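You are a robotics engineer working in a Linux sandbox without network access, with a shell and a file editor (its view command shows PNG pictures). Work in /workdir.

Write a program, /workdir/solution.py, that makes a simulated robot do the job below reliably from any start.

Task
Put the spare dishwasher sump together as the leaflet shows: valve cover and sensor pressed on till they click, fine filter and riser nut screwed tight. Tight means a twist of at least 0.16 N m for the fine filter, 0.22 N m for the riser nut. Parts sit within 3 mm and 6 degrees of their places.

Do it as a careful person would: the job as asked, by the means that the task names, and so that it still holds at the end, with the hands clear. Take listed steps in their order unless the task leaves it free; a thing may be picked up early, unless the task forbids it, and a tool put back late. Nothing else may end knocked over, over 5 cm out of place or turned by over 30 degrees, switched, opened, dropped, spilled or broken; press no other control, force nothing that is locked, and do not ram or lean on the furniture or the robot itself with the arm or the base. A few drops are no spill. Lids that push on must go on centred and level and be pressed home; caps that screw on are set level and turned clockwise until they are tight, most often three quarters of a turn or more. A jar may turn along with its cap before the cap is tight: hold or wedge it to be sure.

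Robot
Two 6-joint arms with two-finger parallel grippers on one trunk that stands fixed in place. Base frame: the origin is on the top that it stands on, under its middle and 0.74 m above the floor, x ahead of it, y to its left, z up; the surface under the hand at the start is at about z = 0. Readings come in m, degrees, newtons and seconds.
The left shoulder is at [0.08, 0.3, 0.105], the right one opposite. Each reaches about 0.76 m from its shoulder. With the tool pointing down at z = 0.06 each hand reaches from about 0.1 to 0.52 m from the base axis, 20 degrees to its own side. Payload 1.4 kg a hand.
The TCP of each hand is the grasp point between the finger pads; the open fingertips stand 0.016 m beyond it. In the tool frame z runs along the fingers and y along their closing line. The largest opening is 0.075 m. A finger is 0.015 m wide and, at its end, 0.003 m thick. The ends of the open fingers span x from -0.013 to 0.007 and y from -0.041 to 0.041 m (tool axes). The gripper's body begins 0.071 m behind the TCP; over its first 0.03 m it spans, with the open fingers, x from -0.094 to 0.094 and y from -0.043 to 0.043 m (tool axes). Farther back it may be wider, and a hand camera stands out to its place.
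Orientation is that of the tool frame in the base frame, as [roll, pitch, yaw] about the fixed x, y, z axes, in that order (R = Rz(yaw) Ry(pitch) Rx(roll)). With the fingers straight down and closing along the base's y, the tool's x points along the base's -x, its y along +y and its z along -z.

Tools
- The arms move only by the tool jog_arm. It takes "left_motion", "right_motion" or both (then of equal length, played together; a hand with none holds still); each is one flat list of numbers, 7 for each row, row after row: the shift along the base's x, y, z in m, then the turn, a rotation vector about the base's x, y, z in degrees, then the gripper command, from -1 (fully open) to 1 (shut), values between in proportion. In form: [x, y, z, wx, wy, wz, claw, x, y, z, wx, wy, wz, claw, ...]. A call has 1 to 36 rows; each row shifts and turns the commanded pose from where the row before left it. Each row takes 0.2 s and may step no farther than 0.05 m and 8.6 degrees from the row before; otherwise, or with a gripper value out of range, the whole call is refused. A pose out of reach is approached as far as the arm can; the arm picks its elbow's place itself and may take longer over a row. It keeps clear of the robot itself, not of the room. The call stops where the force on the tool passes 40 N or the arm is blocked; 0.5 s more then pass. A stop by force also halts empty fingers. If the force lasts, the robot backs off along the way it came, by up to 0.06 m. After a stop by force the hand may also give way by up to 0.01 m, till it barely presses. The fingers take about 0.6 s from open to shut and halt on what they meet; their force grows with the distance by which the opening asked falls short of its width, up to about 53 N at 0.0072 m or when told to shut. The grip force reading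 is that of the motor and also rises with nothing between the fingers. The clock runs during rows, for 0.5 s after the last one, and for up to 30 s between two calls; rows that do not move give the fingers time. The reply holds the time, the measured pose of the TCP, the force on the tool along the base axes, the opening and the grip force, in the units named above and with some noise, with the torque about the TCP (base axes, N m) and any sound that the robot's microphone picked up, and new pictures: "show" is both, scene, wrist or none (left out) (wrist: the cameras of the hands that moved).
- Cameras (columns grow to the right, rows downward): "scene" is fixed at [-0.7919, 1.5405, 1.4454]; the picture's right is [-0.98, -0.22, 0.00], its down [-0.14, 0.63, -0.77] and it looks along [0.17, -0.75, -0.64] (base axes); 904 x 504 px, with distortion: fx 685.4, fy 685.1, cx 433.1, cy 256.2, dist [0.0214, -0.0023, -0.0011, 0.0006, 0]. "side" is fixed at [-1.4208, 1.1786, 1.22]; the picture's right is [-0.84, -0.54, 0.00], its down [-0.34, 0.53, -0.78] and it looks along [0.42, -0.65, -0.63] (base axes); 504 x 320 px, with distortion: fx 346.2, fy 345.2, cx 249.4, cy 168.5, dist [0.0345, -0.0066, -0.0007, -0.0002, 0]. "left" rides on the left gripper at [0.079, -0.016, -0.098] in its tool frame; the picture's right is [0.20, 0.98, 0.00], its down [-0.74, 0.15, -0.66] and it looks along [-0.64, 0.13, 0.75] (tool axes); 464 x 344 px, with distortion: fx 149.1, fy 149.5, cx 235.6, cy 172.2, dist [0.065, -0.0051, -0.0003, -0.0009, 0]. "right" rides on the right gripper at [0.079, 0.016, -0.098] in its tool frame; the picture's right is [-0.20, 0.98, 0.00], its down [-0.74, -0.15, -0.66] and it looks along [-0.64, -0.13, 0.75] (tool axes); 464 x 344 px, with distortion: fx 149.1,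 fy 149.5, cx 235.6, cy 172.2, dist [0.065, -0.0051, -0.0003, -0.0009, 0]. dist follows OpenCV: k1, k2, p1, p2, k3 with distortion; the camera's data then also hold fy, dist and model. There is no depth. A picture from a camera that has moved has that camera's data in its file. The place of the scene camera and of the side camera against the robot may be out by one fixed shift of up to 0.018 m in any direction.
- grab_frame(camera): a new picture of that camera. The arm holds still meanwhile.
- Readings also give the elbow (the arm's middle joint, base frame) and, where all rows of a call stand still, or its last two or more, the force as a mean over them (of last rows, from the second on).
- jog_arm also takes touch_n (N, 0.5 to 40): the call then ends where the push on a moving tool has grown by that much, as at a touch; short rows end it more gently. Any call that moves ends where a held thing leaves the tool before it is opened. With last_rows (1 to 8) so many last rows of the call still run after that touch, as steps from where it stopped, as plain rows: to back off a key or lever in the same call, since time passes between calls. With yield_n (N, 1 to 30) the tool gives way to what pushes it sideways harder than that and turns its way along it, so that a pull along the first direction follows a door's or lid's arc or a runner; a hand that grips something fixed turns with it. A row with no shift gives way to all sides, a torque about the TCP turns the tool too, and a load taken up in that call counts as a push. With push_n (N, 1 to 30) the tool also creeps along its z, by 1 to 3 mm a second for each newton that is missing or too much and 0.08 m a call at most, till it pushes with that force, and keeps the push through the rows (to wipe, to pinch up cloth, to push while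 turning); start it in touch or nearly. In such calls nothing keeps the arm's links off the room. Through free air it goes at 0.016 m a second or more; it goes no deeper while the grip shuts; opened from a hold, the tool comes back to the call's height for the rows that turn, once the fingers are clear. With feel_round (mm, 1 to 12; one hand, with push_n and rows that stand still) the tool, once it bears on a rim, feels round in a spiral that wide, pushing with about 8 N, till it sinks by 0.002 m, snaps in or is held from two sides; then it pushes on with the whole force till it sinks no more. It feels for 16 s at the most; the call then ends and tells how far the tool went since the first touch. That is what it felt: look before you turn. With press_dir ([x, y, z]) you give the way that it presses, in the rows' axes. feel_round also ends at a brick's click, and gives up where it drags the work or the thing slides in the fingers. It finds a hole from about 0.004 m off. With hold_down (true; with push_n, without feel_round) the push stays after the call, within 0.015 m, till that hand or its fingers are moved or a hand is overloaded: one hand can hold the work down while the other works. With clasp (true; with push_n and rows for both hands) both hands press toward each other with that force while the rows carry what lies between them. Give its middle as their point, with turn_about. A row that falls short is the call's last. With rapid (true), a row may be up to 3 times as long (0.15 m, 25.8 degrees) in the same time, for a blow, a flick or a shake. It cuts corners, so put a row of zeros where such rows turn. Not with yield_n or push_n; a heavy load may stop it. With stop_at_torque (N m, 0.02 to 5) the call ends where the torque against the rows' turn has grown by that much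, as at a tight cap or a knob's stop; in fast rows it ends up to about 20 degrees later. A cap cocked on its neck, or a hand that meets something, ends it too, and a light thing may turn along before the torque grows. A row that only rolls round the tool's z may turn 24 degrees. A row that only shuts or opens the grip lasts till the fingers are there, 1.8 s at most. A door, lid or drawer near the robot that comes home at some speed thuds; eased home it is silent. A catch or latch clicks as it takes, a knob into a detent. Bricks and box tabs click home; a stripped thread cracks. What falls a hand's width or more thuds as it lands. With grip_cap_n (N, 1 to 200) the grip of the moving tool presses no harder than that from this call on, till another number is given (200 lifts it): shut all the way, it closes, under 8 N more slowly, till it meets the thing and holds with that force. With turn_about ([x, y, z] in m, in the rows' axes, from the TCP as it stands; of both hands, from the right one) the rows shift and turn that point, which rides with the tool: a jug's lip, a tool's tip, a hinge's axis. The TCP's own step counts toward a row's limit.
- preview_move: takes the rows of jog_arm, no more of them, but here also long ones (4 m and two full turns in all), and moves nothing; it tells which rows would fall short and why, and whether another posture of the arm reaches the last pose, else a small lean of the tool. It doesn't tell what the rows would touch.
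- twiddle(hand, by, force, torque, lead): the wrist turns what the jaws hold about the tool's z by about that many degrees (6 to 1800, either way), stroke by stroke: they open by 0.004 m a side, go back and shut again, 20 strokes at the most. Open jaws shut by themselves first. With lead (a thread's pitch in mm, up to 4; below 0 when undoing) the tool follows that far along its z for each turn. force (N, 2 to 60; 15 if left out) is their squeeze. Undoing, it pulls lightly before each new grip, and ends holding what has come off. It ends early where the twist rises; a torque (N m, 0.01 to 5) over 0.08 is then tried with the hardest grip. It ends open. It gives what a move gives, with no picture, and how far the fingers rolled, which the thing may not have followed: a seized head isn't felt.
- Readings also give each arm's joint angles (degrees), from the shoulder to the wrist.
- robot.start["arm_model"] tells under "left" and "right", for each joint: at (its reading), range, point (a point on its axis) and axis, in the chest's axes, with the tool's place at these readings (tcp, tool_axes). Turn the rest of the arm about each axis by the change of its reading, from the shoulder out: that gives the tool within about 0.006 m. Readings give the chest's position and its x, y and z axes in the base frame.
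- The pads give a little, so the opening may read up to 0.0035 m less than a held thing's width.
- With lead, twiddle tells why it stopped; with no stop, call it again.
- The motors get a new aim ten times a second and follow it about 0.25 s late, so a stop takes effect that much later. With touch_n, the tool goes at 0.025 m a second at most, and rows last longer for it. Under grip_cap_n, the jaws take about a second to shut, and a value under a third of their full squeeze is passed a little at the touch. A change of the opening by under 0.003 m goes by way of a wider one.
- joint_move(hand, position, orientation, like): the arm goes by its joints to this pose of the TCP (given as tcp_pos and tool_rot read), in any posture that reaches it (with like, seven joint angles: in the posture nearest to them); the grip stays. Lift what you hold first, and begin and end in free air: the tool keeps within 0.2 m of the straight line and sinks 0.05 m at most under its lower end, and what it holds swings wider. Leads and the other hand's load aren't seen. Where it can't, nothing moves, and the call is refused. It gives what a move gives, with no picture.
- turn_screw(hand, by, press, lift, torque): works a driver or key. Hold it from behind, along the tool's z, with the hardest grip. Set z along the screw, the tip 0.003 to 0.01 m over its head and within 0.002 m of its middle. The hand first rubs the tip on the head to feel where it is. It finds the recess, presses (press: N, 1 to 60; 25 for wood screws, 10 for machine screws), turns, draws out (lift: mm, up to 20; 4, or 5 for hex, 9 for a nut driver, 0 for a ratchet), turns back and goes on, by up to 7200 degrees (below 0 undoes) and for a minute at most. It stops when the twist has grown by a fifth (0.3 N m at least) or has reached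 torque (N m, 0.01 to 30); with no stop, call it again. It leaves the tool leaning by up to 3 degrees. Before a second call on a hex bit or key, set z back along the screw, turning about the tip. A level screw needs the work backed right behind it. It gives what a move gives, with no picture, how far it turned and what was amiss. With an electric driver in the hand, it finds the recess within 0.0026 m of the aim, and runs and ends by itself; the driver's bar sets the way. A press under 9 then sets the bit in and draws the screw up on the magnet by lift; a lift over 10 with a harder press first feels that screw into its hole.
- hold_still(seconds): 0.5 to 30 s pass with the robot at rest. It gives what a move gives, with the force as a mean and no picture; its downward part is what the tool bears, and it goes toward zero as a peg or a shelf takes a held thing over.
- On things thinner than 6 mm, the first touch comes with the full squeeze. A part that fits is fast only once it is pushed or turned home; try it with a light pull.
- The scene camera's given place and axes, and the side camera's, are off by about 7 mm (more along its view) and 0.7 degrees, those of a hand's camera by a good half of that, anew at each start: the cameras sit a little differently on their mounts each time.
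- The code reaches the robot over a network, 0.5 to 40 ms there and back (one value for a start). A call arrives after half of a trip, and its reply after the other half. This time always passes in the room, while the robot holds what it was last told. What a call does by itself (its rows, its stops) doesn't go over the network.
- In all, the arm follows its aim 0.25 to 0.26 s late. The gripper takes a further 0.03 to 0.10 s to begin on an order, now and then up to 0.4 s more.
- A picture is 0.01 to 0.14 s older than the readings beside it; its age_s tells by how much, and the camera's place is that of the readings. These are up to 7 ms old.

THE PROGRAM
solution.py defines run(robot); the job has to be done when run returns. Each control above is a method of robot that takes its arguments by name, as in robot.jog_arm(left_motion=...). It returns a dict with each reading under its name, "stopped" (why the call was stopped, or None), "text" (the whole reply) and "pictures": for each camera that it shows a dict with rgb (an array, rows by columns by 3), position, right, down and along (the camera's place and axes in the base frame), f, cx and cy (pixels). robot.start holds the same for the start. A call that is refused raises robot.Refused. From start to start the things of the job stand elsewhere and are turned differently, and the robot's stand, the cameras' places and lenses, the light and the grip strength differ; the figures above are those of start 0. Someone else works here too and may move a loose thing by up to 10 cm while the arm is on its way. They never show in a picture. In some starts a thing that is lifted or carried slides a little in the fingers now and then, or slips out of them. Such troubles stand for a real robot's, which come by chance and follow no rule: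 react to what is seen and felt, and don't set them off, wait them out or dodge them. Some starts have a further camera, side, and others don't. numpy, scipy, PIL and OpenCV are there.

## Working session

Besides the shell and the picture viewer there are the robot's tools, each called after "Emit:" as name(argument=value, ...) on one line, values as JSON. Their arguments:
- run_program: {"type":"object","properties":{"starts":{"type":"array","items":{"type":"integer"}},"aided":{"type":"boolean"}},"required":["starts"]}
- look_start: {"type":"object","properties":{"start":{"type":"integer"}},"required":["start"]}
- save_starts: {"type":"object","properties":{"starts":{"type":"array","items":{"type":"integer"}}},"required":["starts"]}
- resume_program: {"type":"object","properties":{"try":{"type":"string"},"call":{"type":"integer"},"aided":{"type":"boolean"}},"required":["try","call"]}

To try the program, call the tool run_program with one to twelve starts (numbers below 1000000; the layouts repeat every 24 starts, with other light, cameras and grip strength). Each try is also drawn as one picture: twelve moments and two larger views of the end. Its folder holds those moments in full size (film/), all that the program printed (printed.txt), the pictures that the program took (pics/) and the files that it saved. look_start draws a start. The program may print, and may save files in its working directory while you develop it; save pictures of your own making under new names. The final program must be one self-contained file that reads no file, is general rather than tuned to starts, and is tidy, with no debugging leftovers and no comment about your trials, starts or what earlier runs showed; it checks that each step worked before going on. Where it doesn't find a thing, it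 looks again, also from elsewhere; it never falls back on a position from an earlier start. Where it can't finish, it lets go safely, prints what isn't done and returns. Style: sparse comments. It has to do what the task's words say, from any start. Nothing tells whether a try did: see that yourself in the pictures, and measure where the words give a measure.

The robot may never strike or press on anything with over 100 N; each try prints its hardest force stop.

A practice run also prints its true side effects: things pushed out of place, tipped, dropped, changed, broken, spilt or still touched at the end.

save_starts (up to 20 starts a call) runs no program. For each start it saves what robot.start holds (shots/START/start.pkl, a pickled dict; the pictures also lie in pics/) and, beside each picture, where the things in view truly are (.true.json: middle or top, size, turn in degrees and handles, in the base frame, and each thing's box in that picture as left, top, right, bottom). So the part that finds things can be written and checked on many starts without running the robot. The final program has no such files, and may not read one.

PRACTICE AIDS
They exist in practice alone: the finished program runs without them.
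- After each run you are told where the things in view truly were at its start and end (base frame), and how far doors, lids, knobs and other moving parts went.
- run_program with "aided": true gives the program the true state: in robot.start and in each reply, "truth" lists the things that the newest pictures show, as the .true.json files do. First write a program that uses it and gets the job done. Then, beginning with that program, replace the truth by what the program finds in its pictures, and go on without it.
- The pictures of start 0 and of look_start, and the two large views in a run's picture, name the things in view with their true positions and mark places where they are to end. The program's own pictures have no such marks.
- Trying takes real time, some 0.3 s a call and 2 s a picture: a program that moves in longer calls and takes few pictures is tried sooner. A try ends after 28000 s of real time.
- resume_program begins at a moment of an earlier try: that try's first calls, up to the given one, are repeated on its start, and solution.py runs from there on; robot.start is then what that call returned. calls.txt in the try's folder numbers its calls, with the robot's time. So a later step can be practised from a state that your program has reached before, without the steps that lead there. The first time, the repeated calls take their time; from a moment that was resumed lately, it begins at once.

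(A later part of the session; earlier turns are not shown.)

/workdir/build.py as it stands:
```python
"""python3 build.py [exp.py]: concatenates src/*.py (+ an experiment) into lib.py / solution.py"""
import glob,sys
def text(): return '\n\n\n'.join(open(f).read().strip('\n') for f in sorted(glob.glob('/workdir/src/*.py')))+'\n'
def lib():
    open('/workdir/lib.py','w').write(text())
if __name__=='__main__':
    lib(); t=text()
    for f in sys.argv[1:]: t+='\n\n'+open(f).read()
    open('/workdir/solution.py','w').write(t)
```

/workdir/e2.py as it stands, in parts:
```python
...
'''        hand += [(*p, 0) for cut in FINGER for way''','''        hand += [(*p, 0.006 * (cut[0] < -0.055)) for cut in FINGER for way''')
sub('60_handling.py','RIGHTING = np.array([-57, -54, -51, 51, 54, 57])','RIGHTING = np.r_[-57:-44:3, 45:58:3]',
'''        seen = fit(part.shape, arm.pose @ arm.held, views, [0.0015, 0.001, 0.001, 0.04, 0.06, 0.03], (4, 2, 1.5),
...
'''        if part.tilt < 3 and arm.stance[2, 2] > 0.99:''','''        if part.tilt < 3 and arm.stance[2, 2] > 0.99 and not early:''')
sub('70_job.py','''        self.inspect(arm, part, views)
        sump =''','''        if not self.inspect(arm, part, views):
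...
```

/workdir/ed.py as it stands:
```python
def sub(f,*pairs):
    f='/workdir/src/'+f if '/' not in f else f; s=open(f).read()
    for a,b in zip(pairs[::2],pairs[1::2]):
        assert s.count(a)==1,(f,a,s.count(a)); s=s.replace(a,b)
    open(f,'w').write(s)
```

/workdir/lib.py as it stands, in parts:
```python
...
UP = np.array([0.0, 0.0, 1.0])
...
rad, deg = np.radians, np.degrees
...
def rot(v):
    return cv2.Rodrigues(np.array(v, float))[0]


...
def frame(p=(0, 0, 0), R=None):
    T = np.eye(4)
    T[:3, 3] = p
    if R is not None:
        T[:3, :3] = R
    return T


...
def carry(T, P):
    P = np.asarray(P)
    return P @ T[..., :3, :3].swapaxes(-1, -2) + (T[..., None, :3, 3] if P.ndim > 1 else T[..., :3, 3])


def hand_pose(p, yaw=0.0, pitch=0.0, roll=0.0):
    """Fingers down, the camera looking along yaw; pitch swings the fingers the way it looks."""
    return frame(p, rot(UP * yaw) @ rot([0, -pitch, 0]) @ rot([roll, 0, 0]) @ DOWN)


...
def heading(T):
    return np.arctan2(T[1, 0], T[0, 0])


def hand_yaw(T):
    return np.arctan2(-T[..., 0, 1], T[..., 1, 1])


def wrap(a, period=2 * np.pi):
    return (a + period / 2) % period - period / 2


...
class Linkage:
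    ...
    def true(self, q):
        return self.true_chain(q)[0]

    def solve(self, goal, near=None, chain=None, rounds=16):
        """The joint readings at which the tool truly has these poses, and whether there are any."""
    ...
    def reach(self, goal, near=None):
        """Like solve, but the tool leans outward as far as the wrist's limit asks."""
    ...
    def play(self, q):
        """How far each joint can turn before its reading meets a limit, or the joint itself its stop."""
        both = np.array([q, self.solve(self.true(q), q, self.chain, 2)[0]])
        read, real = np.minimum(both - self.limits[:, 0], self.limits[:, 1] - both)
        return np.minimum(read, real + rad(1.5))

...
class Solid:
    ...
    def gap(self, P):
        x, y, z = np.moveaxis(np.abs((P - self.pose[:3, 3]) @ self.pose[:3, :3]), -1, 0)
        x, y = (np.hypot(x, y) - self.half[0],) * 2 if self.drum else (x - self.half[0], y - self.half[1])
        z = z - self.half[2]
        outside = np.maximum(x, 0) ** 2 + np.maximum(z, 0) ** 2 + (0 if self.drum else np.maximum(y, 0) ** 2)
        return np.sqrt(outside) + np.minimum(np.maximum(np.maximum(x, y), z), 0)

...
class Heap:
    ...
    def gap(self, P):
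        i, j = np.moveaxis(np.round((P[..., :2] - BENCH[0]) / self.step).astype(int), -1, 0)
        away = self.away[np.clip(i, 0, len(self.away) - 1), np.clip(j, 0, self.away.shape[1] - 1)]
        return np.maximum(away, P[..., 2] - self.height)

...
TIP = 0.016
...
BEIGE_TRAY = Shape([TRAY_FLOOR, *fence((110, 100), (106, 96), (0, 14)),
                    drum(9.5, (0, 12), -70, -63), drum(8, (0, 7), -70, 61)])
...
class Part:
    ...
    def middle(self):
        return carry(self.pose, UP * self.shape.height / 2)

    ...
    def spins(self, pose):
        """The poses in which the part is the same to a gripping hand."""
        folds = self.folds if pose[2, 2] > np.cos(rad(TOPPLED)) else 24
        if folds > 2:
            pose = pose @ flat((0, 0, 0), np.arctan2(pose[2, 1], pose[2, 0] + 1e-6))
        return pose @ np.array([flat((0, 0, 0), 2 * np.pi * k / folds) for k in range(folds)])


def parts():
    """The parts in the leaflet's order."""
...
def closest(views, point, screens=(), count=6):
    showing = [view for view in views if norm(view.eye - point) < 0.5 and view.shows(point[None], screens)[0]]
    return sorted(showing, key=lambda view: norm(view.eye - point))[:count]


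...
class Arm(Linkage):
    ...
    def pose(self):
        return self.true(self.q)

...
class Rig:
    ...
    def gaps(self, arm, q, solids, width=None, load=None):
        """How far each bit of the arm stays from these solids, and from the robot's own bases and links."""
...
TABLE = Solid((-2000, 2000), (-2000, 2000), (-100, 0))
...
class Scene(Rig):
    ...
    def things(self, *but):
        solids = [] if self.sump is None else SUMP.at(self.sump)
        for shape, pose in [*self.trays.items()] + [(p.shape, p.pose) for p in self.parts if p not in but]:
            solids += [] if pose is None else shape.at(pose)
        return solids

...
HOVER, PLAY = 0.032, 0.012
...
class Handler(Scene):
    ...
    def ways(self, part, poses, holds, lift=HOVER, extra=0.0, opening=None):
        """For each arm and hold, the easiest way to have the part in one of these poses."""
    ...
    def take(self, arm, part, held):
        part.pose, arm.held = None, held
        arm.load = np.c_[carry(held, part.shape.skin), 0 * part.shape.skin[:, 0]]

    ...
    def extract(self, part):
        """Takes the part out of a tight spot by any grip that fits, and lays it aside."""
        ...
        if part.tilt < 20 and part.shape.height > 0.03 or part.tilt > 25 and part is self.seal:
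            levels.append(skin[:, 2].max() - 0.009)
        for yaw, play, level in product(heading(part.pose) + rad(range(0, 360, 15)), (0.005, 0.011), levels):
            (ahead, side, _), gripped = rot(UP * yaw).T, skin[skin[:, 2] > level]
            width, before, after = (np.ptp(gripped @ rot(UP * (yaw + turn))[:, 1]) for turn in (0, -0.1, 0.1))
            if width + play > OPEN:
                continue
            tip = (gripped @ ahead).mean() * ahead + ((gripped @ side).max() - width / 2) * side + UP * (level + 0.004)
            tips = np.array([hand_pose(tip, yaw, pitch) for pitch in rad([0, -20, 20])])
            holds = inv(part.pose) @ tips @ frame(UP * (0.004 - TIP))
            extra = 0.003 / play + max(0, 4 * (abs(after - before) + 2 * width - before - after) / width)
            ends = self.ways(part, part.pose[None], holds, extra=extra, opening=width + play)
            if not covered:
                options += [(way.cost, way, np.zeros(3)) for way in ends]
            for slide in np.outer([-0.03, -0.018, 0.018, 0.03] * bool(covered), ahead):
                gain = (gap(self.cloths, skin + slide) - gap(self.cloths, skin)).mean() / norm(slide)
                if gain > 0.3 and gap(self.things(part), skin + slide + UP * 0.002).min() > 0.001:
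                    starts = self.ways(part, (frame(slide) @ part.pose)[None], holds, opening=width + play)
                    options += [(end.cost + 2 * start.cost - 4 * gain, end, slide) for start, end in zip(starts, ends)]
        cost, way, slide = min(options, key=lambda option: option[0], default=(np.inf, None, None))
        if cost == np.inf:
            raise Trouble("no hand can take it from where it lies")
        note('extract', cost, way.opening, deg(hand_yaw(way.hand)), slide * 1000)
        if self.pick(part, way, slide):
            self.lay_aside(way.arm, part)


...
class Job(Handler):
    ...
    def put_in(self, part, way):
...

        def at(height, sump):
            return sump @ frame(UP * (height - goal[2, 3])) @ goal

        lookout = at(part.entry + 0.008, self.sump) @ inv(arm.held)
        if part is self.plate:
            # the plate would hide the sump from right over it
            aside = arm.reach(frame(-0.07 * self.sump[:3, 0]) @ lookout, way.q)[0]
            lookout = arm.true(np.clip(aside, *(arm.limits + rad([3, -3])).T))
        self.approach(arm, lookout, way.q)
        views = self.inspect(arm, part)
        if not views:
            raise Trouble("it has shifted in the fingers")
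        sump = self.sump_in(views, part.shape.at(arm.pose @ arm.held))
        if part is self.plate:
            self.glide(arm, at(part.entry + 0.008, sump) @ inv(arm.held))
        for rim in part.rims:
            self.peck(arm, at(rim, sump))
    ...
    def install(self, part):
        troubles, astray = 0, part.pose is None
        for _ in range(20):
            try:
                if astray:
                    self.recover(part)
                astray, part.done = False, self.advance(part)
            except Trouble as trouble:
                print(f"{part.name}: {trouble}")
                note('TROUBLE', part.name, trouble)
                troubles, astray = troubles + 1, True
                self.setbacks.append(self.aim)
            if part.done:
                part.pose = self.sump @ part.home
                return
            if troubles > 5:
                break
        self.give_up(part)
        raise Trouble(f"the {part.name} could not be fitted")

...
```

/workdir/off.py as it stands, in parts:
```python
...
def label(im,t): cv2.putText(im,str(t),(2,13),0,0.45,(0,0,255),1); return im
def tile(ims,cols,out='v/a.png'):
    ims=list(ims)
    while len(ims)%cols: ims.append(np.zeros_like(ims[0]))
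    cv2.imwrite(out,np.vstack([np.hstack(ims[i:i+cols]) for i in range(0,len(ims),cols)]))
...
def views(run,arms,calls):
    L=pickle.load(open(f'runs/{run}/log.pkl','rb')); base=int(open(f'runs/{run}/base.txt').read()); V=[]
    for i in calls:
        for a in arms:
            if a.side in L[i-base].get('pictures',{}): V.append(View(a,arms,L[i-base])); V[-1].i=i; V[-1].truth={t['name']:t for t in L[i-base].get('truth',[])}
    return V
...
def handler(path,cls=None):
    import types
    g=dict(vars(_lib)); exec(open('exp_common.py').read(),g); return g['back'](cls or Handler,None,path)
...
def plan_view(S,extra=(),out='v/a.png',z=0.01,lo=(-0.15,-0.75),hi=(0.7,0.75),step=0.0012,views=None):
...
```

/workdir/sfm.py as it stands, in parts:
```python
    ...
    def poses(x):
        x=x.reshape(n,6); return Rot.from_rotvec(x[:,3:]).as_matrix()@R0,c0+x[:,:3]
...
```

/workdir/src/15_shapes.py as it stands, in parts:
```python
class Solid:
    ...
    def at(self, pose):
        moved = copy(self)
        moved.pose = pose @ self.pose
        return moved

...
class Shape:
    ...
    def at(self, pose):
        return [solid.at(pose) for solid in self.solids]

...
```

View /workdir/v/a.png

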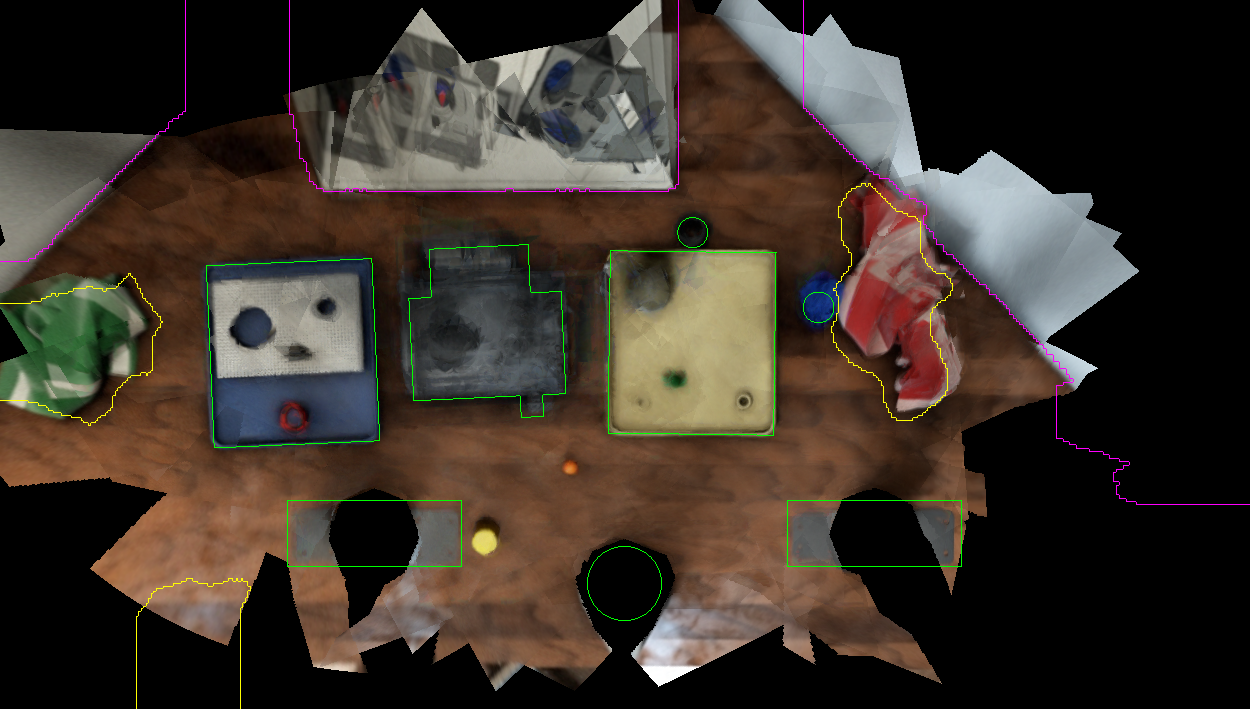

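```bash
cd /workdir && cat > t102.py <<'E'
from off import *
S=handler(f'runs/040_start205/state_211.pkl',Job); np.set_printoptions(precision=1,suppress=True,linewidth=170)
part=S.parts[5]; arm=S.arms[1]
for tilt in (-21,0,14,28,35):
  holds=part.holds([tilt]); poses=part.spins(part.pose); hands=(poses[:,None]@holds)[:,0]
  q,found=arm.solve(hands); play=arm.play(q).min(-1); found&=play>rad(3)
  for i in np.nonzero(found)[0]:
    above,reached=arm.reach(frame(UP*HOVER)@hands[i],q[i]); qq=np.array([q[i],above])
    g=[1000*S.gaps(arm,qq,s,part.width+PLAY).min() for s in (S.walls,[x for x in BEIGE_TRAY.at(S.trays[BEIGE_TRAY])],S.parts[6].shape.at(S.parts[6].pose),[TABLE])]
    if min(g)>-12: print(tilt,round(deg(hand_yaw(hands[i]))),reached,np.array(g))
E
python3 t102.py; cat src/15_shapes.py | sed -n 1,178p
```

```text
-21 -82 True [10.  -1.9 38.2  3. ]
-21 -67 True [10.8 -1.7 44.1  3. ]
-21 -52 True [ 2.8 -1.2 50.6  3. ]
-21 -37 True [-9.2  0.5 49.7  3. ]
0 143 True [-12.   -0.8  -0.5   3. ]
0 -82 True [-12.   -1.7  25.6   3. ]
28 8 True [ 2.   8.5 -5.5  3.1]
28 23 True [ 3.9  3.4 -6.1  3.1]
28 38 True [ 1.5 -0.4  5.2  3.1]
28 53 True [-0.  -1.2 11.1  3.1]
28 98 True [-12.   -2.   18.4   3.1]
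28 113 True [-12.   -1.1  27.3   3.1]
35 8 True [ 14.    7.1 -11.7   3.3]
35 23 True [22.   2.4 -6.8  3.3]
35 38 True [16.4 -0.7  7.5  3.3]
35 53 True [14.  -1.3 12.9  3.3]
35 68 True [ 2.  -1.7 17.7  3.3]
35 83 True [-10.   -1.9  20.7   3.3]
35 98 True [-5.2 -2.  27.3  3.3]
35 113 True [-1.2 -1.2 35.9  3.3]
35 128 True [-5.2 -1.1 44.2  3.3]
35 -52 True [-4.4 -1.1  0.9  3.3]
35 -37 True [-10.   -0.1 -10.    3.3]
35 -22 True [-10.    2.5  -9.2   3.3]
35 -7 True [ 6.   7.9 -3.2  3.3]
class Solid:
    """A box, or an upright drum, between these bounds (mm) of a frame."""

    def __init__(self, xs, ys, zs, drum=False, pose=np.eye(4)):
        bounds = np.array([xs, ys, zs], float) / 1000
        self.pose, self.half, self.drum = pose @ frame(bounds.mean(1)), np.ptp(bounds, axis=1) / 2, drum

    def at(self, pose):
        moved = copy(self)
        moved.pose = pose @ self.pose
        return moved

    @property
    def top(self):
        return self.pose[2, 3] + np.abs(self.pose[2, :3]) @ self.half

    def skin(self):
        """Points along the top and bottom edges."""
        around = np.array([(np.cos(a), np.sin(a)) for a in np.arange(16) * np.pi / 8])
        if not self.drum:
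            around /= np.abs(around).max(1, keepdims=True)
        return carry(self.pose, np.array([(*p, z) for p in around for z in (-1, 1)]) * self.half)

    def gap(self, P):
        x, y, z = np.moveaxis(np.abs((P - self.pose[:3, 3]) @ self.pose[:3, :3]), -1, 0)
        x, y = (np.hypot(x, y) - self.half[0],) * 2 if self.drum else (x - self.half[0], y - self.half[1])
        z = z - self.half[2]
        outside = np.maximum(x, 0) ** 2 + np.maximum(z, 0) ** 2 + (0 if self.drum else np.maximum(y, 0) ** 2)
        return np.sqrt(outside) + np.minimum(np.maximum(np.maximum(x, y), z), 0)

    def blocks(self, P, eye, inset=0.0):
        """Whether the lines from these points to the eye pass through, deeper than the inset."""
        R, half = self.pose[:3, :3], self.half - inset
        P, way = (P - self.pose[:3, 3]) @ R, (eye - P) @ R + 1e-12
        enter, leave = np.sort((np.array([[-half], [half]]) - P) / way, axis=0)
        if self.drum:
            a, b, c = ((u[:, :2] * v[:, :2]).sum(1, keepdims=True) for u, v in ((way, way), (P, way), (P, P)))
            root = np.sqrt(np.maximum(b * b - a * (c - half[0] ** 2), 0))
            enter[:, :2], leave[:, :2] = (-b - root) / a, (-b + root) / a
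        return np.maximum(enter.max(1), 0) < np.minimum(leave.min(1), 1)


class Heap:
    """What rises to this height from the marked cells of the bench."""

    def __init__(self, marked, step, height):
        outside, inside = (cv2.distanceTransform(m.astype(np.uint8), cv2.DIST_L2, 5) for m in (~marked, marked))
        self.away, self.step, self.height = np.clip((outside - inside) * step, -1, 1), step, height

    def gap(self, P):
        i, j = np.moveaxis(np.round((P[..., :2] - BENCH[0]) / self.step).astype(int), -1, 0)
        away = self.away[np.clip(i, 0, len(self.away) - 1), np.clip(j, 0, self.away.shape[1] - 1)]
        return np.maximum(away, P[..., 2] - self.height)

    def blocks(self, P, eye, inset=0.0):
        share = (0.55 * self.height - P[:, 2:]) / (eye[2] - P[:, 2:])
        return (share[:, 0] > 0) & (self.gap(P + share * (eye - P)) < -inset)


def drum(radius, zs, x=0, y=0):
    return Solid((x - radius, x + radius), (y - radius, y + radius), zs, True)


def fence(outer, inner, zs):
    (a, b), (c, d) = outer, inner
    return [Solid(xs, ys, zs) for xs, ys in (((c, a), (-b, b)), ((-a, -c), (-b, b)),
                                             ((-a, a), (d, b)), ((-a, a), (-b, -d)))]


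def nearby(solids, point, reach):
    return [solid for solid in solids if solid.gap(point) < reach]


def gap(solids, P):
    return reduce(np.minimum, (solid.gap(P) for solid in solids), np.full(P.shape[:-1], 1.0))


def hidden(solids, P, eye, lead=0.0, inset=0.0):
    """Which points the solids hide, leaving out the first stretch of the way to the eye."""
    P = P + lead * unit(eye - P)
    return reduce(np.logical_or, (solid.blocks(P, eye, inset) for solid in solids), np.zeros(len(P), bool))


# An edge is a row: point, direction, and the colour that grows to its left as seen (zeros for any change).
BRIGHT, ANY = np.full(3, 1 / 3), np.zeros(3)


def edges_along(corners, spacing, colour=BRIGHT):
    rows = []
    for a, b in zip(np.array(corners[:-1], float), np.array(corners[1:], float)):
        for t in np.linspace(0.12, 0.88, int(norm(b - a) / spacing) + 2):
            rows.append(np.r_[(a + t * (b - a)) / 1000, unit(b - a), colour])
    return np.array(rows)


def circle(radius, z, colour, x=0, y=0):
    n = int(18 + 1.2 * radius)
    c, s = np.cos(np.arange(n) * 2 * np.pi / n), np.sin(np.arange(n) * 2 * np.pi / n)
    return np.c_[(radius * np.c_[c, s, 0 * c] + [x, y, z]) / 1000, -s, c, 0 * c, np.tile(colour, (n, 1))]


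def oblong(a, b, z, colour, x=0, y=0, spacing=12):
    turn = [(1, -1), (1, 1), (-1, 1), (-1, -1), (1, -1)]
    return edges_along([(x + i * a, y + j * b, z) for i, j in turn], spacing, colour)


class Shape:
    """What a thing fills and which edges it shows, in its own frame."""

    def __init__(self, solids, lines=()):
        self.solids = solids
        self.lines = np.vstack([np.zeros((0, 9)), *lines])
        self.height = max(solid.top for solid in solids)
        self.radius = max(solid.half[:2].max() for solid in solids)
        self.skin = np.vstack([solid.skin() for solid in solids])

    def at(self, pose):
        return [solid.at(pose) for solid in self.solids]

    def outline(self, eye):
        return self.lines[:0]

    def edges(self, eye):
        rows = np.vstack([self.lines, self.outline(eye)])
        return rows[~hidden(self.solids, rows[:, :3], eye, 0.002, 0.0002)]


class Turned(Shape):
    """A stack of drums, each (radius, bottom, top) in mm."""

    def __init__(self, steps, colour, lines=(), extras=()):
        super().__init__([drum(r, zs) for r, *zs in steps] + list(extras), lines)
        self.steps, self.colour = np.array(steps, float), colour
        self.rims = np.vstack([circle(r, z, colour) for r, *zs in steps for z in zs])

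    def outline(self, eye):
        rows = [self.rims]
        for (r, low, high), way in product(self.steps, (-1, 1)):
            a = np.arctan2(eye[1], eye[0]) + way * np.arccos(min(1, r / 1000 / norm(eye[:2])))
            rows.append(edges_along([(r * np.cos(a), r * np.sin(a), z) for z in (low, high)], 5, self.colour))
        rows = np.vstack(rows)
        aside = 0.0004 * unit(cross(eye - rows[:, :3], rows[:, 3:6]))
        left, right = (hidden(self.solids[:len(self.steps)], rows[:, :3] + a, eye, -0.1) for a in (aside, -aside))
        side = left * 1 - right
        rows[:, 3:6] *= side[:, None]
        return rows[side != 0]


class Ball(Turned):
    def edges(self, eye):
        middle = UP * self.radius
        R = Rotation.align_vectors([unit(eye - middle)], [UP])[0].as_matrix()
        rows = circle(1000 * self.radius, 0, self.colour)
        return np.c_[middle + rows[:, :3] @ R.T, rows[:, 3:6] @ R.T, rows[:, 6:]]


# The sump's frame lies under the middle of its tub, x toward the motor, y along its long side (mm).
WELL, RISER, SEAT, SOCKET = (0, 42), (20, -48), (-28, -12), (-30, -58)
SUMP = Shape(
    [Solid((-62, 62), (-92, 92), (0, 39.5)),
     *fence((62, 92), (54, 82), (0, 61.5)), *fence((62, 92), (58, 88), (0, 65.7)),
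     Solid((62, 120), (-55, 65), (0, 56)), Solid((-88, -62), (-64, -36), (0, 36)),
     drum(10, (0, 81), *RISER), drum(17, (0, 52.3), *RISER),
     drum(11, (0, 49.3), *SEAT), drum(8.4, (0, 47.3), *SOCKET)],
    [circle(26.8, 39.7, -BRIGHT, *WELL), circle(8.9, 49.3, -BRIGHT, *SEAT), circle(11, 49.3, BRIGHT, *SEAT),
     circle(5.45, 47.3, -BRIGHT, *SOCKET), circle(8.4, 47.3, BRIGHT, *SOCKET), circle(7.3, 81.2, -BRIGHT, *RISER),
     oblong(62, 92, 65.8, BRIGHT), oblong(58.2, 88.1, 65.8, -BRIGHT), oblong(54, 82.1, 61.6, -BRIGHT)])


TIP = 0.016
# A finger's cuts from the tip up (mm): place along the tool, its back edge, its thickness.
FINGER = np.array([(16, -6, 2.5), (8, -11, 4), (0, -17, 5.5), (-13, -29, 8), (-25, -38, 13), (-38, -48, 19),
                   (-50, -66, 25), (-58, -90, 26), (-72, -90, 26)]) / 1000


def finger_cut(cut, width, way, count=2):
    z, back, thick = cut
    return [(x, way * (width / 2 + y), z) for x in np.linspace(back, 0.006, count) for y in (0, thick)]
```

```bash
cd /workdir && for r in runs/02[5-9]_* runs/03[0-4]_* runs/040_*; do n=$(grep -ac "extract" $r/notes.txt 2>/dev/null); if [ "${n:-0}" -gt 0 ]; then s=${r##*start}; echo "== $r layout $((s%24))"; grep -a -A4 "extract" $r/notes.txt | grep -a "extract\|TROUBLE\|grip\|hover" | sed 's/  */ /g' | cut -c1-70 | head -8 | tr '\n' ';'; echo; fi; done 2>/dev/null | cut -c1-520
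```

```text
== runs/025_start28 layout 4
102 extract 0.7619 0.03074 -15;105 hover water sensor 0.94 [ 0.6 -0.9 -0. -0.1 0. 2.9];115 grip 0.018 36.7 [-0.1 0.8 0.8 4.3 3.6 -0.8];
== runs/027_start50 layout 2
82 extract -2.939 0.0446 90 [ 0. 30. 0.];84 hover riser seal 0 [-1.2 0.3 -0. -0. -0. 0. ];
== runs/027_start52 layout 4
93 extract 0.8908 0.03297 17.56 [0. 0. 0.];95 hover water sensor 0.65 [ 1.1 -0.6 -0.1 -0. 0. -7.2];104 grip 0.0204 36.9 [ 0.7 0.2 0.4 0.3 -1.8 1.9];
== runs/027_start54 layout 6
75 extract 0.8117 0.04431 -30 [0. 0. 0.];78 hover riser seal 0.52 [ 3.3 -3.2 0.2 -0. -0.2 -0. ];86 grip 0.0295 15.1 [ 0.4 0.1 2.4 0.7 -0.8 -2.5];87 TROUBLE riser seal there is no room to set the riser seal down;
== runs/027_start55 layout 7
216 extract -1.425 0.04788 120 [-15. 26. 0.];219 hover riser nut 0.94 [-0.6 0.9 0. 0.1 -0. 0. ];224 grip 0.0363 56.5 [-0.9 0.7 0.1 -1.3 0. -1.9];371 extract -0.4607 0.03772 87.18 [ 1.5 30. 0. ];374 hover coarse strainer 0.84 [-0.3 1.4 -0.1 -0.4 0. 13.9];385 grip 0.0296 34 [-0.5 0.5 -0.7 -0.4 3.3 -2.8];
== runs/027_start62 layout 14
240 extract 0.5206 0.04788 120 [-15. 26. 0.];243 hover riser nut 0.93 [-1. -0.1 -0. -0. 0. -0. ];248 grip 0.0366 59.3 [-0.1 0.5 -0.7 -3.5 1.4 1.7];
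== runs/028_start52 layout 4
98 extract 0.9034 0.03285 3.433 [0. 0. 0.];100 hover water sensor 0.59 [ 1. -1.2 -0.1 -0.1 0. -1.3];107 grip 0.0201 36.9 [ 0.5 -0.5 1.4 -1.2 -6.2 8.5];
== runs/028_start54 layout 6
123 extract 2.728 0.03455 75 [ 7.8 29. 0. ];125 hover valve cover 1 [-0.4 0.8 0. 0. 0. 0. ];132 grip 0.0285 35.2 [ 0.2 -0.4 0. 0.9 4.4 -1.7];
== runs/028_start58 layout 10
128 extract 15.79 0.03455 -59.98 [-15. 26. -0.];130 hover valve cover 0.75 [-1.3 -0.8 0.1 -0.1 0. -0. ];142 grip 0.0284 33.5 [ 0.1 -0.8 -0.4 -6.6 -2.6 3.4];
== runs/028_start65 layout 17
344 extract 2.289 0.05468 -56.02 [-16.8 24.9 -0. ];346 hover coarse strainer 0.36 [ 0.6 3. 0. 0. 0.2 22.3];353 grip 0.0476 36.1 [ 0.1 -0. 0.7 -3. -2.8 -6.7];
== runs/029_start72 layout 0
421 extract 0.3135 0.06085 -130.9 [0. 0. 0.];423 hover coarse strainer 0.29 [ 0.3 0.6 -0. 0.1 -0. -4.7];598 extract 0.3191 0.06178 6.535 [0. 0. 0.];601 hover coarse strainer 0.25 [ 1.7 -2.1 -0.1 0.2 0. 1.4];609 TROUBLE coarse strainer the fingers missed it;
== runs/030_start94 layout 22
323 extract -0.1611 0.0482 135 [-21.2 21.2 0. ];326 hover riser nut 0.85 [-0.9 0.2 -0. -0. -0. -0. ];333 grip 0.0363 49.8 [ 0.3 0.2 0.1 0.8 -4.5 -2.2];
== runs/030_start98 layout 2
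424 extract -2.376 0.04221 93.22 [-1.7 30. 0. ];427 hover coarse strainer 0.59 [ 0.6 0.8 -0.1 -0.1 0.1 -4.2];436 grip 0.0287 34.3 [ 0. 0.3 -1. 5.1 2.6 0.3];
== runs/032_start100 layout 4
94 extract 0.7709 0.03018 -19.57 [0. 0. 0.];97 hover water sensor 0.83 [-0.4 0.2 -0.1 -0.1 0. -9.7];104 grip 0.0181 37.2 [ 0.4 0.8 0.4 -2.6 1.5 -1.8];174 extract 1.088 0.03266 -2.365 [0. 0. 0.];177 hover water sensor 0.52 [ 1.1 -0.6 -0.1 0.1 0. -2.5];182 grip 0.0192 36.7 [-0.1 0.1 2.2 4.2 -3.1 -1.3];
== runs/032_start102 layout 6
129 extract 3.736 0.03455 74.99 [ 7.8 29. 0. ];131 hover valve cover 1 [-0.9 0.8 0. 0. 0. 0. ];143 grip 0.0285 35.3 [ 0.4 -1. 0.9 -7.3 0.2 -1.8];339 extract -2.158 0.043 -63.95 [-13.2 27. -0. ];341 hover coarse strainer 0.76 [ -1.8 1.9 0.1 0.5 0.3 -19.2];353 grip 0.029 35.9 [ 0.8 -0.5 -0.1 -0.9 1.9 0.7];
== runs/032_start103 layout 7
237 extract -0.1877 0.04788 120 [-15. 26. 0.];240 hover riser nut 0.93 [-0.3 0.2 0. 0. -0.1 -0. ];248 grip 0.0363 57.7 [-0.7 0.2 -1.1 3.8 -1.1 1.2];406 extract -1.925 0.043 72.96 [ 8.8 28.7 0. ];409 hover coarse strainer 0.87 [ 0.1 0.5 0. 0. -0. 8.1];420 grip 0.0288 36.4 [-1. -0.3 -1.6 -0.8 2.1 -4.4];
== runs/032_start106 layout 10
144 extract 17.96 0.04055 74.98 [ 4.7 17.4 0. ];146 hover valve cover 0 [0. 0. 0. 0. 0. 0.];152 extract 17.89 0.04055 75 [ 4.7 17.4 0. ];154 hover valve cover 0 [0. 0. 0. 0. 0. 0.];161 TROUBLE valve cover the fingers missed it;203 extract 28.01 0.0348 90 [-0. 30. 0.];206 hover valve cover 0 [0. 0. 0. 0. 0. 0.];241 extract 27.17 0.0348 90 [-0. 30. 0.];
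== runs/032_start109 layout 13
366 extract -3.017 0.06097 83.74 [ 3.3 29.8 0. ];369 hover coarse strainer 0.9 [-0.3 0.4 -0.4 -0.1 -0.1 -6.3];375 grip 0.0483 36.6 [-0.6 0.6 -1. 2.6 3.8 -4.4];
== runs/033_start110 layout 14
94 extract 0.5264 0.04451 -124.5 [0. 0. 0.];96 hover riser seal 0.78 [ 1.2 0.2 0.1 -0.1 0. -1.2];107 grip 0.0323 14.7 [ 0.3 -0.3 -0.4 5.9 -0.7 -3.6];313 extract 0.8293 0.04788 120 [-15. 26. 0.];316 hover riser nut 0.93 [-1.6 -0.2 -0. -0. -0. -0. ];324 grip 0.0367 59.1 [-1. -0.1 -0.4 1.8 5.9 -3. ];
== runs/033_start113 layout 17
356 extract 3.3 0.03621 -84.46 [-2.9 29.9 -0. ];358 hover coarse strainer 0.82 [-1.3 0.6 -0.1 -0.4 0.1 -0.1];363 grip 0.0286 36.2 [ 0.1 0.5 0.5 -6.5 3.5 -6.7];
== runs/033_start122 layout 2
390 extract 0.2865 0.03858 107.3 [-8.9 28.6 0. ];393 hover coarse strainer 0.72 [-0.5 1.2 0. -0.2 -0.2 20.7];404 TROUBLE coarse strainer the fingers missed it;417 extract 3.491 0.018 -71.45 [-9.5 28.4 -0. ];419 hover coarse strainer 0.74 [-1. -1.1 -0. 0. -0.6 17.9];428 grip 0.007 43.3 [ 0.4 -0.3 0.5 1. -8. -2.8];
== runs/033_start124 layout 4
108 extract 0.9096 0.03271 2.577 [0. 0. 0.];110 hover water sensor 0.6 [ 0.6 -0.8 -0.1 0.1 -0. 5.5];121 grip 0.0199 37 [ 0.2 1. 0.2 1.7 -1.2 -1. ];
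== runs/034_start150 layout 6
192 extract 4.63 0.03455 75.01 [ 7.8 29. 0. ];194 hover valve cover 1 [-1.1 0.3 -0. 0. 0. 0. ];203 grip 0.0285 35.7 [-0.4 -0. 0.7 -0.2 2.3 -1.9];482 extract -2.004 0.043 -63.81 [-13.2 26.9 -0. ];484 hover coarse strainer 0.77 [-2.2 1.7 -0.3 0.1 -0.1 -8.3];495 grip 0.0289 35.6 [ 0.6 -1.6 -0.1 -4.9 -3.4 -2.3];
== runs/034_start158 layout 14
268 extract 0.7716 0.04788 120 [-15. 26. 0.];271 hover riser nut 0.95 [-1.5 0.4 -0. -0. 0. -0. ];277 grip 0.0368 59.2 [-1. 0.1 -0.8 0.7 3.3 -3.7];
== runs/040_start202 layout 10
128 extract 17.92 0.04055 75 [ 4.7 17.4 0. ];130 hover valve cover 0 [0. 0. 0. 0. 0. 0.];136 extract 17.57 0.04055 75 [ 4.7 17.4 0. ];138 hover valve cover 0 [0. 0. 0. 0. 0. 0.];146 TROUBLE valve cover the fingers missed it;186 extract 20.49 0.03589 87.6 [ 1.3 30. 0. ];189 hover valve cover 0 [0. 0. 0. 0. 0. 0.];224 extract 10.28 0.03306 107.4 [-9. 28.6 0. ];
== runs/040_start205 layout 13
392 extract -3.135 0.06097 84.27 [ 3. 29.8 0. ];395 hover coarse strainer 0.92 [ -0.1 0.1 0. 0.5 -0.5 -17.6];403 grip 0.0484 36.7 [ 1.4 0.1 -0.2 -2. -2.8 4.8];
== runs/040_start206 layout 14
246 extract 0.453 0.04788 120 [-15. 26. 0.];249 hover riser nut 0.68 [-0.1 1.5 -0. -0. -0.1 0. ];257 grip 0.0369 58.7 [-0. -0.2 -0.4 -0.1 -0. -1.9];
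```

```bash
cd /workdir && cat > t102.py <<'E'
from off import *
ims=[]
for run,st in (('040_start202',128),('032_start106',None)):
    sts=sorted(int(s.split('_')[-1][:-4]) for s in glob.glob(f'runs/{run}/state_*.pkl'))
    st=st or 144
    S=handler(f'runs/{run}/state_{st}.pkl',Job)
    V=views(run,S.arms,range(0,st+10))
    c=S.parts[3].middle
    for z in (0.016,0.035):
        im=plan_view(S,extra=[([c],[0.015])],z=z,lo=c[:2]-0.1,hi=c[:2]+0.1,step=0.0004,views=closest(V,c,count=4)); ims.append(label(im[:490,:490].copy(),f'{run} {z}'))
tile(ims,2)
E
python3 t102.py
```

```text
(no output)
```

View /workdir/v/a.png

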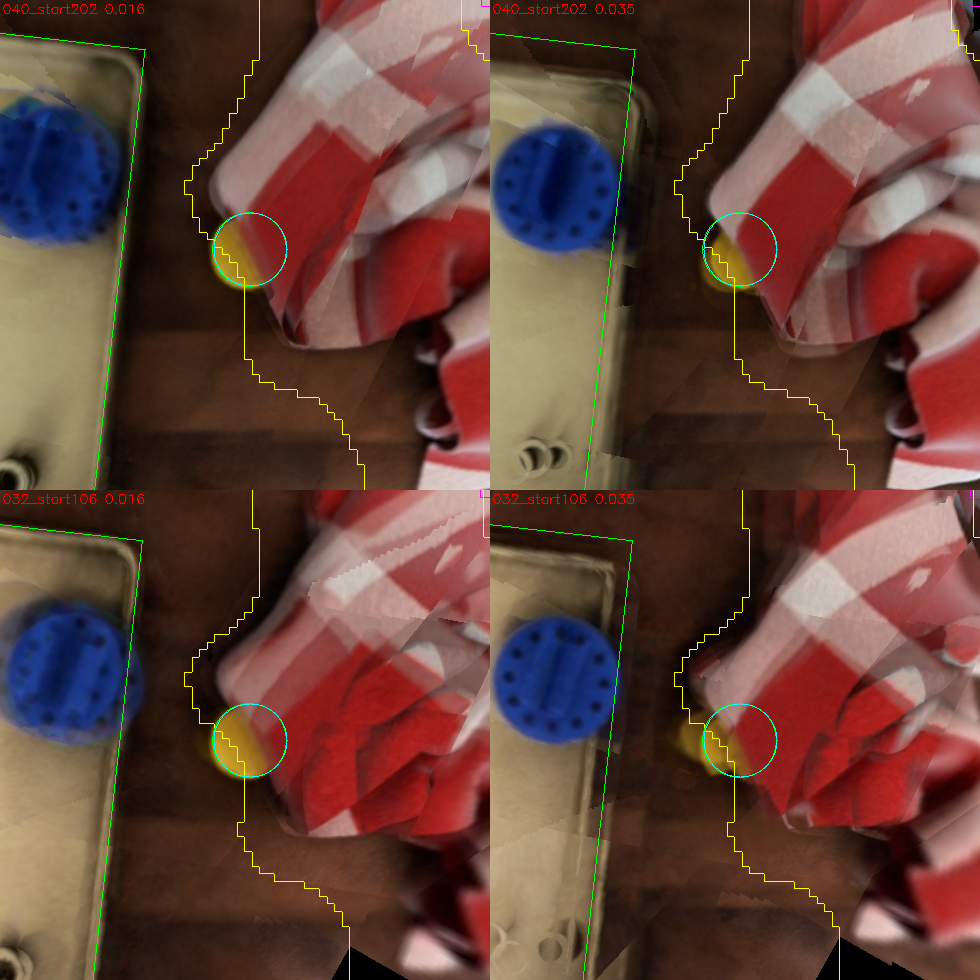

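```bash
cd /workdir && cat > t103.py <<'E'
from off import *
def options(self,part):
    skin, covered, options = carry(part.pose, part.shape.skin), self.covered(part), []
    levels = [max(skin[:, 2].min() + 0.0025, part.middle[2] - 0.004)]
    for yaw, play, level in product(heading(part.pose) + rad(range(0, 360, 15)), (0.005, 0.011), levels):
        (ahead, side, _), gripped = rot(UP * yaw).T, skin[skin[:, 2] > level]
        width, before, after = (np.ptp(gripped @ rot(UP * (yaw + turn))[:, 1]) for turn in (0, -0.1, 0.1))
        tip = (gripped @ ahead).mean() * ahead + ((gripped @ side).max() - width / 2) * side + UP * (level + 0.004)
        pitches=[0,-20,20,-35,35]
        tips = np.array([hand_pose(tip, yaw, pitch) for pitch in rad(pitches)])
        holds = inv(part.pose) @ tips @ frame(UP * (0.004 - TIP))
        extra = 0.003 / play + max(0, 4 * (abs(after - before) + 2 * width - before - after) / width)
        ends = self.ways(part, part.pose[None], holds, extra=extra, opening=width + play)
        for slide in np.outer([-0.042,-0.03, -0.018, 0.018, 0.03,0.042], ahead):
            gain = (gap(self.cloths, skin + slide) - gap(self.cloths, skin)).mean() / norm(slide)
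            if gain > 0.3 and gap(self.things(part), skin + slide + UP * 0.002).min() > 0.001:
                starts = self.ways(part, (frame(slide) @ part.pose)[None], holds, opening=width + play)
                ft=tip+slide+np.outer([-1,1],side)*(width+play+0.003)/2
                for k,(start,end) in enumerate(zip(starts,ends)):
                    if end.cost+start.cost<np.inf: options.append((end.cost + 2 * start.cost - 4 * gain,end.cost,start.cost,gain,deg(wrap(yaw)),pitches[k%5],play*1000,*(1000*slide[:2]),*(1000*gap(self.cloths,ft))))
    return np.array(sorted(options))
if __name__=='__main__':
  for run,st in (('040_start202',128),):
    S=handler(f'runs/{run}/state_{st}.pkl',Job); np.set_printoptions(precision=1,suppress=True,linewidth=170,threshold=10000)
    print('total end start gain yaw pitch play sx sy tipgaps'); print(options(S,S.parts[3])[:45])
E
python3 t103.py
```

```text
total end start gain yaw pitch play sx sy tipgaps
[[  13.8   14.2    1.6    0.9  -45.    35.    11.   -29.7   29.7   15.6   34.2]
 [  14.    14.6    1.5    0.9  -45.    35.     5.   -29.7   29.7   15.    33.6]
 [  14.3   14.6    1.8    1.   -60.    35.     5.   -15.    26.    15.    19.2]
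 [  16.1   14.6    2.6    0.9  -45.    35.     5.   -21.2   21.2    6.    21. ]
 [  16.6   14.2    3.1    0.9  -45.    35.    11.   -21.2   21.2    6.    23.4]
 [  16.7   14.2    2.7    0.7  -30.    35.     5.   -36.4   21.     4.2   36. ]
 [  16.7   13.6    3.1    0.7  -30.    35.    11.   -36.4   21.     4.2   37.8]
 [  16.9   16.2    2.2    0.9  -45.    20.     5.   -29.7   29.7   15.    33.6]
 [  17.1   15.9    2.4    0.9  -45.    20.    11.   -29.7   29.7   15.6   34.2]
 [  17.9    9.7    5.4    0.7   75.     0.    11.     4.7   17.4  -12.6   19.2]
 [  18.6   15.7    3.4    1.   -75.    20.     5.    -7.8   29.    24.    12.6]
 [  18.8   10.4    5.6    0.7   75.     0.     5.     4.7   17.4  -12.6   16.8]
 [  18.9   16.2    3.4    1.   -60.    20.     5.   -15.    26.    15.    19.2]
 [  18.9   15.7    3.5    1.   -75.    20.    11.    -7.8   29.    24.    12. ]
 [  19.1   16.     3.5    1.   -60.    20.    11.   -15.    26.    15.    17.4]
 [  19.4   13.2    4.5    0.7   75.    20.    11.     7.8   29.     3.    25.2]
 [  19.9   15.     4.2    0.9  -90.    20.    11.     0.    30.    29.4    6. ]
 [  19.9   15.3    3.8    0.7  -30.    20.     5.   -36.4   21.     4.2   36. ]
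 [  19.9   14.6    4.7    1.   -60.    35.     5.    -9.    15.6    6.     6. ]
 [  20.2   15.3    4.1    0.9  -90.    20.     5.     0.    30.    27.6    6.6]
 [  20.3   13.7    4.7    0.7   75.    20.     5.     7.8   29.    -3.    23.4]
 [  20.3   12.     4.8    0.3   30.     0.     5.    36.4   21.    -6.6   12. ]
 [  20.3   14.6    4.3    0.7  -30.    20.    11.   -36.4   21.     4.2   37.8]
 [  20.6   16.2    4.1    0.9  -45.    20.     5.   -21.2   21.2    6.    21. ]
 [  21.3   14.2    5.1    0.8  -30.    35.     5.   -26.    15.    -6.    25.2]
 [  21.4   12.1    5.7    0.5   60.    20.    11.    15.    26.    -4.2   21.6]
 [  21.5   13.6    5.3    0.7 -105.    20.    11.     7.8   29.    25.2    3. ]
 [  21.6   15.9    4.7    0.9  -45.    20.    11.   -21.2   21.2    6.    23.4]
 [  22.2   14.2    5.3    0.7 -105.    20.     5.     7.8   29.    23.4   -3. ]
 [  22.2   13.6    5.9    0.8  -30.    35.    11.   -26.    15.    -6.    27.6]
 [  22.2   12.7    5.8    0.5   60.    20.     5.    15.    26.    -6.6   19.8]
 [  22.5   14.6    5.9    0.9  -45.    35.     5.   -12.7   12.7   -3.    12.6]
 [  22.9   12.7    6.1    0.5  -15.    35.    11.   -40.6   10.9   -9.6   30. ]
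 [  23.1   13.5    5.8    0.5  -15.    35.     5.   -40.6   10.9   -8.4   27. ]
 [  23.2   14.2    6.4    0.9  -45.    35.    11.   -12.7   12.7   -6.    10.8]
 [  23.8   12.6    6.6    0.5 -120.    20.    11.    15.    26.    21.6   -4.2]
 [  24.6   15.3    6.2    0.8  -30.    20.     5.   -26.    15.    -6.    25.2]
 [  24.8   12.9    7.     0.5  -15.    20.    11.   -40.6   10.9   -9.6   30. ]
 [  25.4   13.5    7.     0.5 -120.    20.     5.    15.    26.    19.8   -6.6]
 [  25.6   13.9    6.8    0.5  -15.    20.     5.   -40.6   10.9   -8.4   27. ]
 [  25.8   14.6    7.2    0.8  -30.    20.    11.   -26.    15.    -6.    27.6]
 [  25.9   13.2    7.7    0.7   75.    20.    11.     4.7   17.4  -12.6   19.2]
 [  26.4   15.7    7.3    1.   -75.    20.     5.    -4.7   17.4   12.    -3. ]
 [  26.7   13.7    7.8    0.7   75.    20.     5.     4.7   17.4  -12.6   16.8]
 [  26.8   15.7    7.5    1.   -75.    20.    11.    -4.7   17.4   12.    -3. ]]
```

```bash
cd /workdir && rm -rf src_ctx15 && cp -r src src_ctx15 && cat > e3.py <<'E'
from ed import sub
sub('70_job.py','''            lookout = arm.true(np.clip(aside, *(arm.limits + rad([3, -3])).T))
''','''            lookout = arm.true(aside - np.sign(aside - arm.limits.mean(1)) * np.maximum(rad(3) - arm.play(aside), 0))
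''','''        for _ in range(20):
            try:''','''        for _ in range(30):
            try:''','''if troubles > 5:''','''if troubles > 8:''')
sub('60_handling.py','''for pitch in rad([0, -20, 20])])''','''for pitch in rad([0, -20, 20, -35, 35])])''',
'''            for slide in np.outer([-0.03, -0.018, 0.018, 0.03] * bool(covered), ahead):
''','''            for slide in np.outer([-0.04, -0.03, -0.018, 0.018, 0.03, 0.04] * bool(covered), ahead):
''','''                    options += [(end.cost + 2 * start.cost - 4 * gain, end, slide) for start, end in zip(starts, ends)]
''','''                    landing = gap(self.cloths, tip + slide + np.outer([-0.5, 0.5], side) * (width + play))
                    merit = 4 * gain - 400 * np.maximum(0.005 - landing, 0).sum() - 20 * norm(slide)
                    options += [(end.cost + 2 * start.cost - merit, end, slide) for start, end in zip(starts, ends)]
''')
E
python3 e3.py && cat > t104.py <<'E'
from off import *
import lib
def test(run,st,k):
    S=handler(f'runs/{run}/state_{st}.pkl',Job); part=S.parts[k]
    def pick(part,way,slide=np.zeros(3)):
        arm=way.arm; h=way.hand
        print(run,part.name,'yaw',round(deg(hand_yaw(h))),'pitch',round(deg(np.arccos(-h[2,2]))),'open',round(1000*way.opening),'slide',(1000*slide).round(),'cost',round(way.cost,1),end=' ')
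        arm.stance=part.pose[:3,:3]; arm.width=way.opening-0.008; arm.q=arm.reach(frame(UP*HOVER+slide)@h,way.q)[0]; S.take(arm,part,inv(way.hold)); return True
    S.pick=pick; S.set_down=lambda part,way: print('-> set',way.hand[:3,3].round(3)*1000,round(way.cost,2),end=' ')
    t=time.time()
    try: S.extract(part)
    except Trouble as e: print(run,'TROUBLE',e,end=' ')
    print(round(time.time()-t,1))
for a in [('040_start202',128,3),('032_start106',144,3),('040_start205',211,5),('040_start205',392,7),('040_start206',246,5),('034_start150',192,3),('034_start150',482,7),('033_start122',390,7),('033_start113',356,7),('033_start124',108,2),('033_start110',94,0),('032_start103',237,5),('032_start103',406,7),('030_start94',323,5),('030_start98',424,7)]:
    try: test(*a)
    except FileNotFoundError: print('none',a)
E
python3 t104.py
```

```text
040_start202 valve cover yaw -60 pitch 35 open 35 slide [-15.  26.  -0.] cost 14.6 -> set [135. -65.  18.] 0.72 2.6
032_start106 valve cover yaw -60 pitch 35 open 35 slide [-20.  35.  -0.] cost 14.5 -> set [135. -65.  18.] 0.72 2.6
040_start205 riser nut yaw 30 pitch 35 open 48 slide [0. 0. 0.] cost 1.3 -> set [125. -65.  19.] 0.66 1.1
040_start205 coarse strainer yaw 84 pitch 0 open 61 slide [ 2. 18.  0.] cost 0.6 -> set [120.  60.  37.] 0.04 5.3
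040_start206 riser nut yaw 120 pitch 20 open 48 slide [-15.  26.   0.] cost 3.3 -> set [143.  77.  20.] 0.71 3.4
034_start150 valve cover yaw 75 pitch 20 open 35 slide [10. 39.  0.] cost 6.5 -> set [144. -59.  19.] 0.57 2.9
034_start150 coarse strainer yaw -64 pitch 20 open 43 slide [-13.  27.  -0.] cost 1.4 -> set [119. -64.  56.] 0.13 5.1
033_start122 coarse strainer yaw 107 pitch 0 open 39 slide [-9. 29.  0.] cost 4.0 -> set [120.  40.  57.] 0.05 5.9
033_start113 coarse strainer yaw -84 pitch 20 open 36 slide [-4. 40. -0.] cost 3.7 -> set [140. -64.  56.] 0.12 3.8
033_start124 water sensor yaw 3 pitch 0 open 33 slide [0. 0. 0.] cost 0.9 -> set [260.  -0.  24.] 0.35 1.0
none ('033_start110', 94, 0)
032_start103 riser nut yaw 120 pitch 0 open 48 slide [-15.  26.   0.] cost 2.8 -> set [120. -60.  21.] 0.28 3.9
032_start103 coarse strainer yaw 73 pitch 0 open 43 slide [ 9. 29.  0.] cost 1.2 -> set [120. -60.  57.] 0.02 5.0
030_start94 riser nut yaw 135 pitch 20 open 48 slide [-21.  21.   0.] cost 2.7 -> set [144. -62.  20.] 0.44 3.8
030_start98 coarse strainer yaw 93 pitch 0 open 42 slide [-1. 18.  0.] cost 1.4 -> set [120.  40.  57.] 0.05 6.2
```

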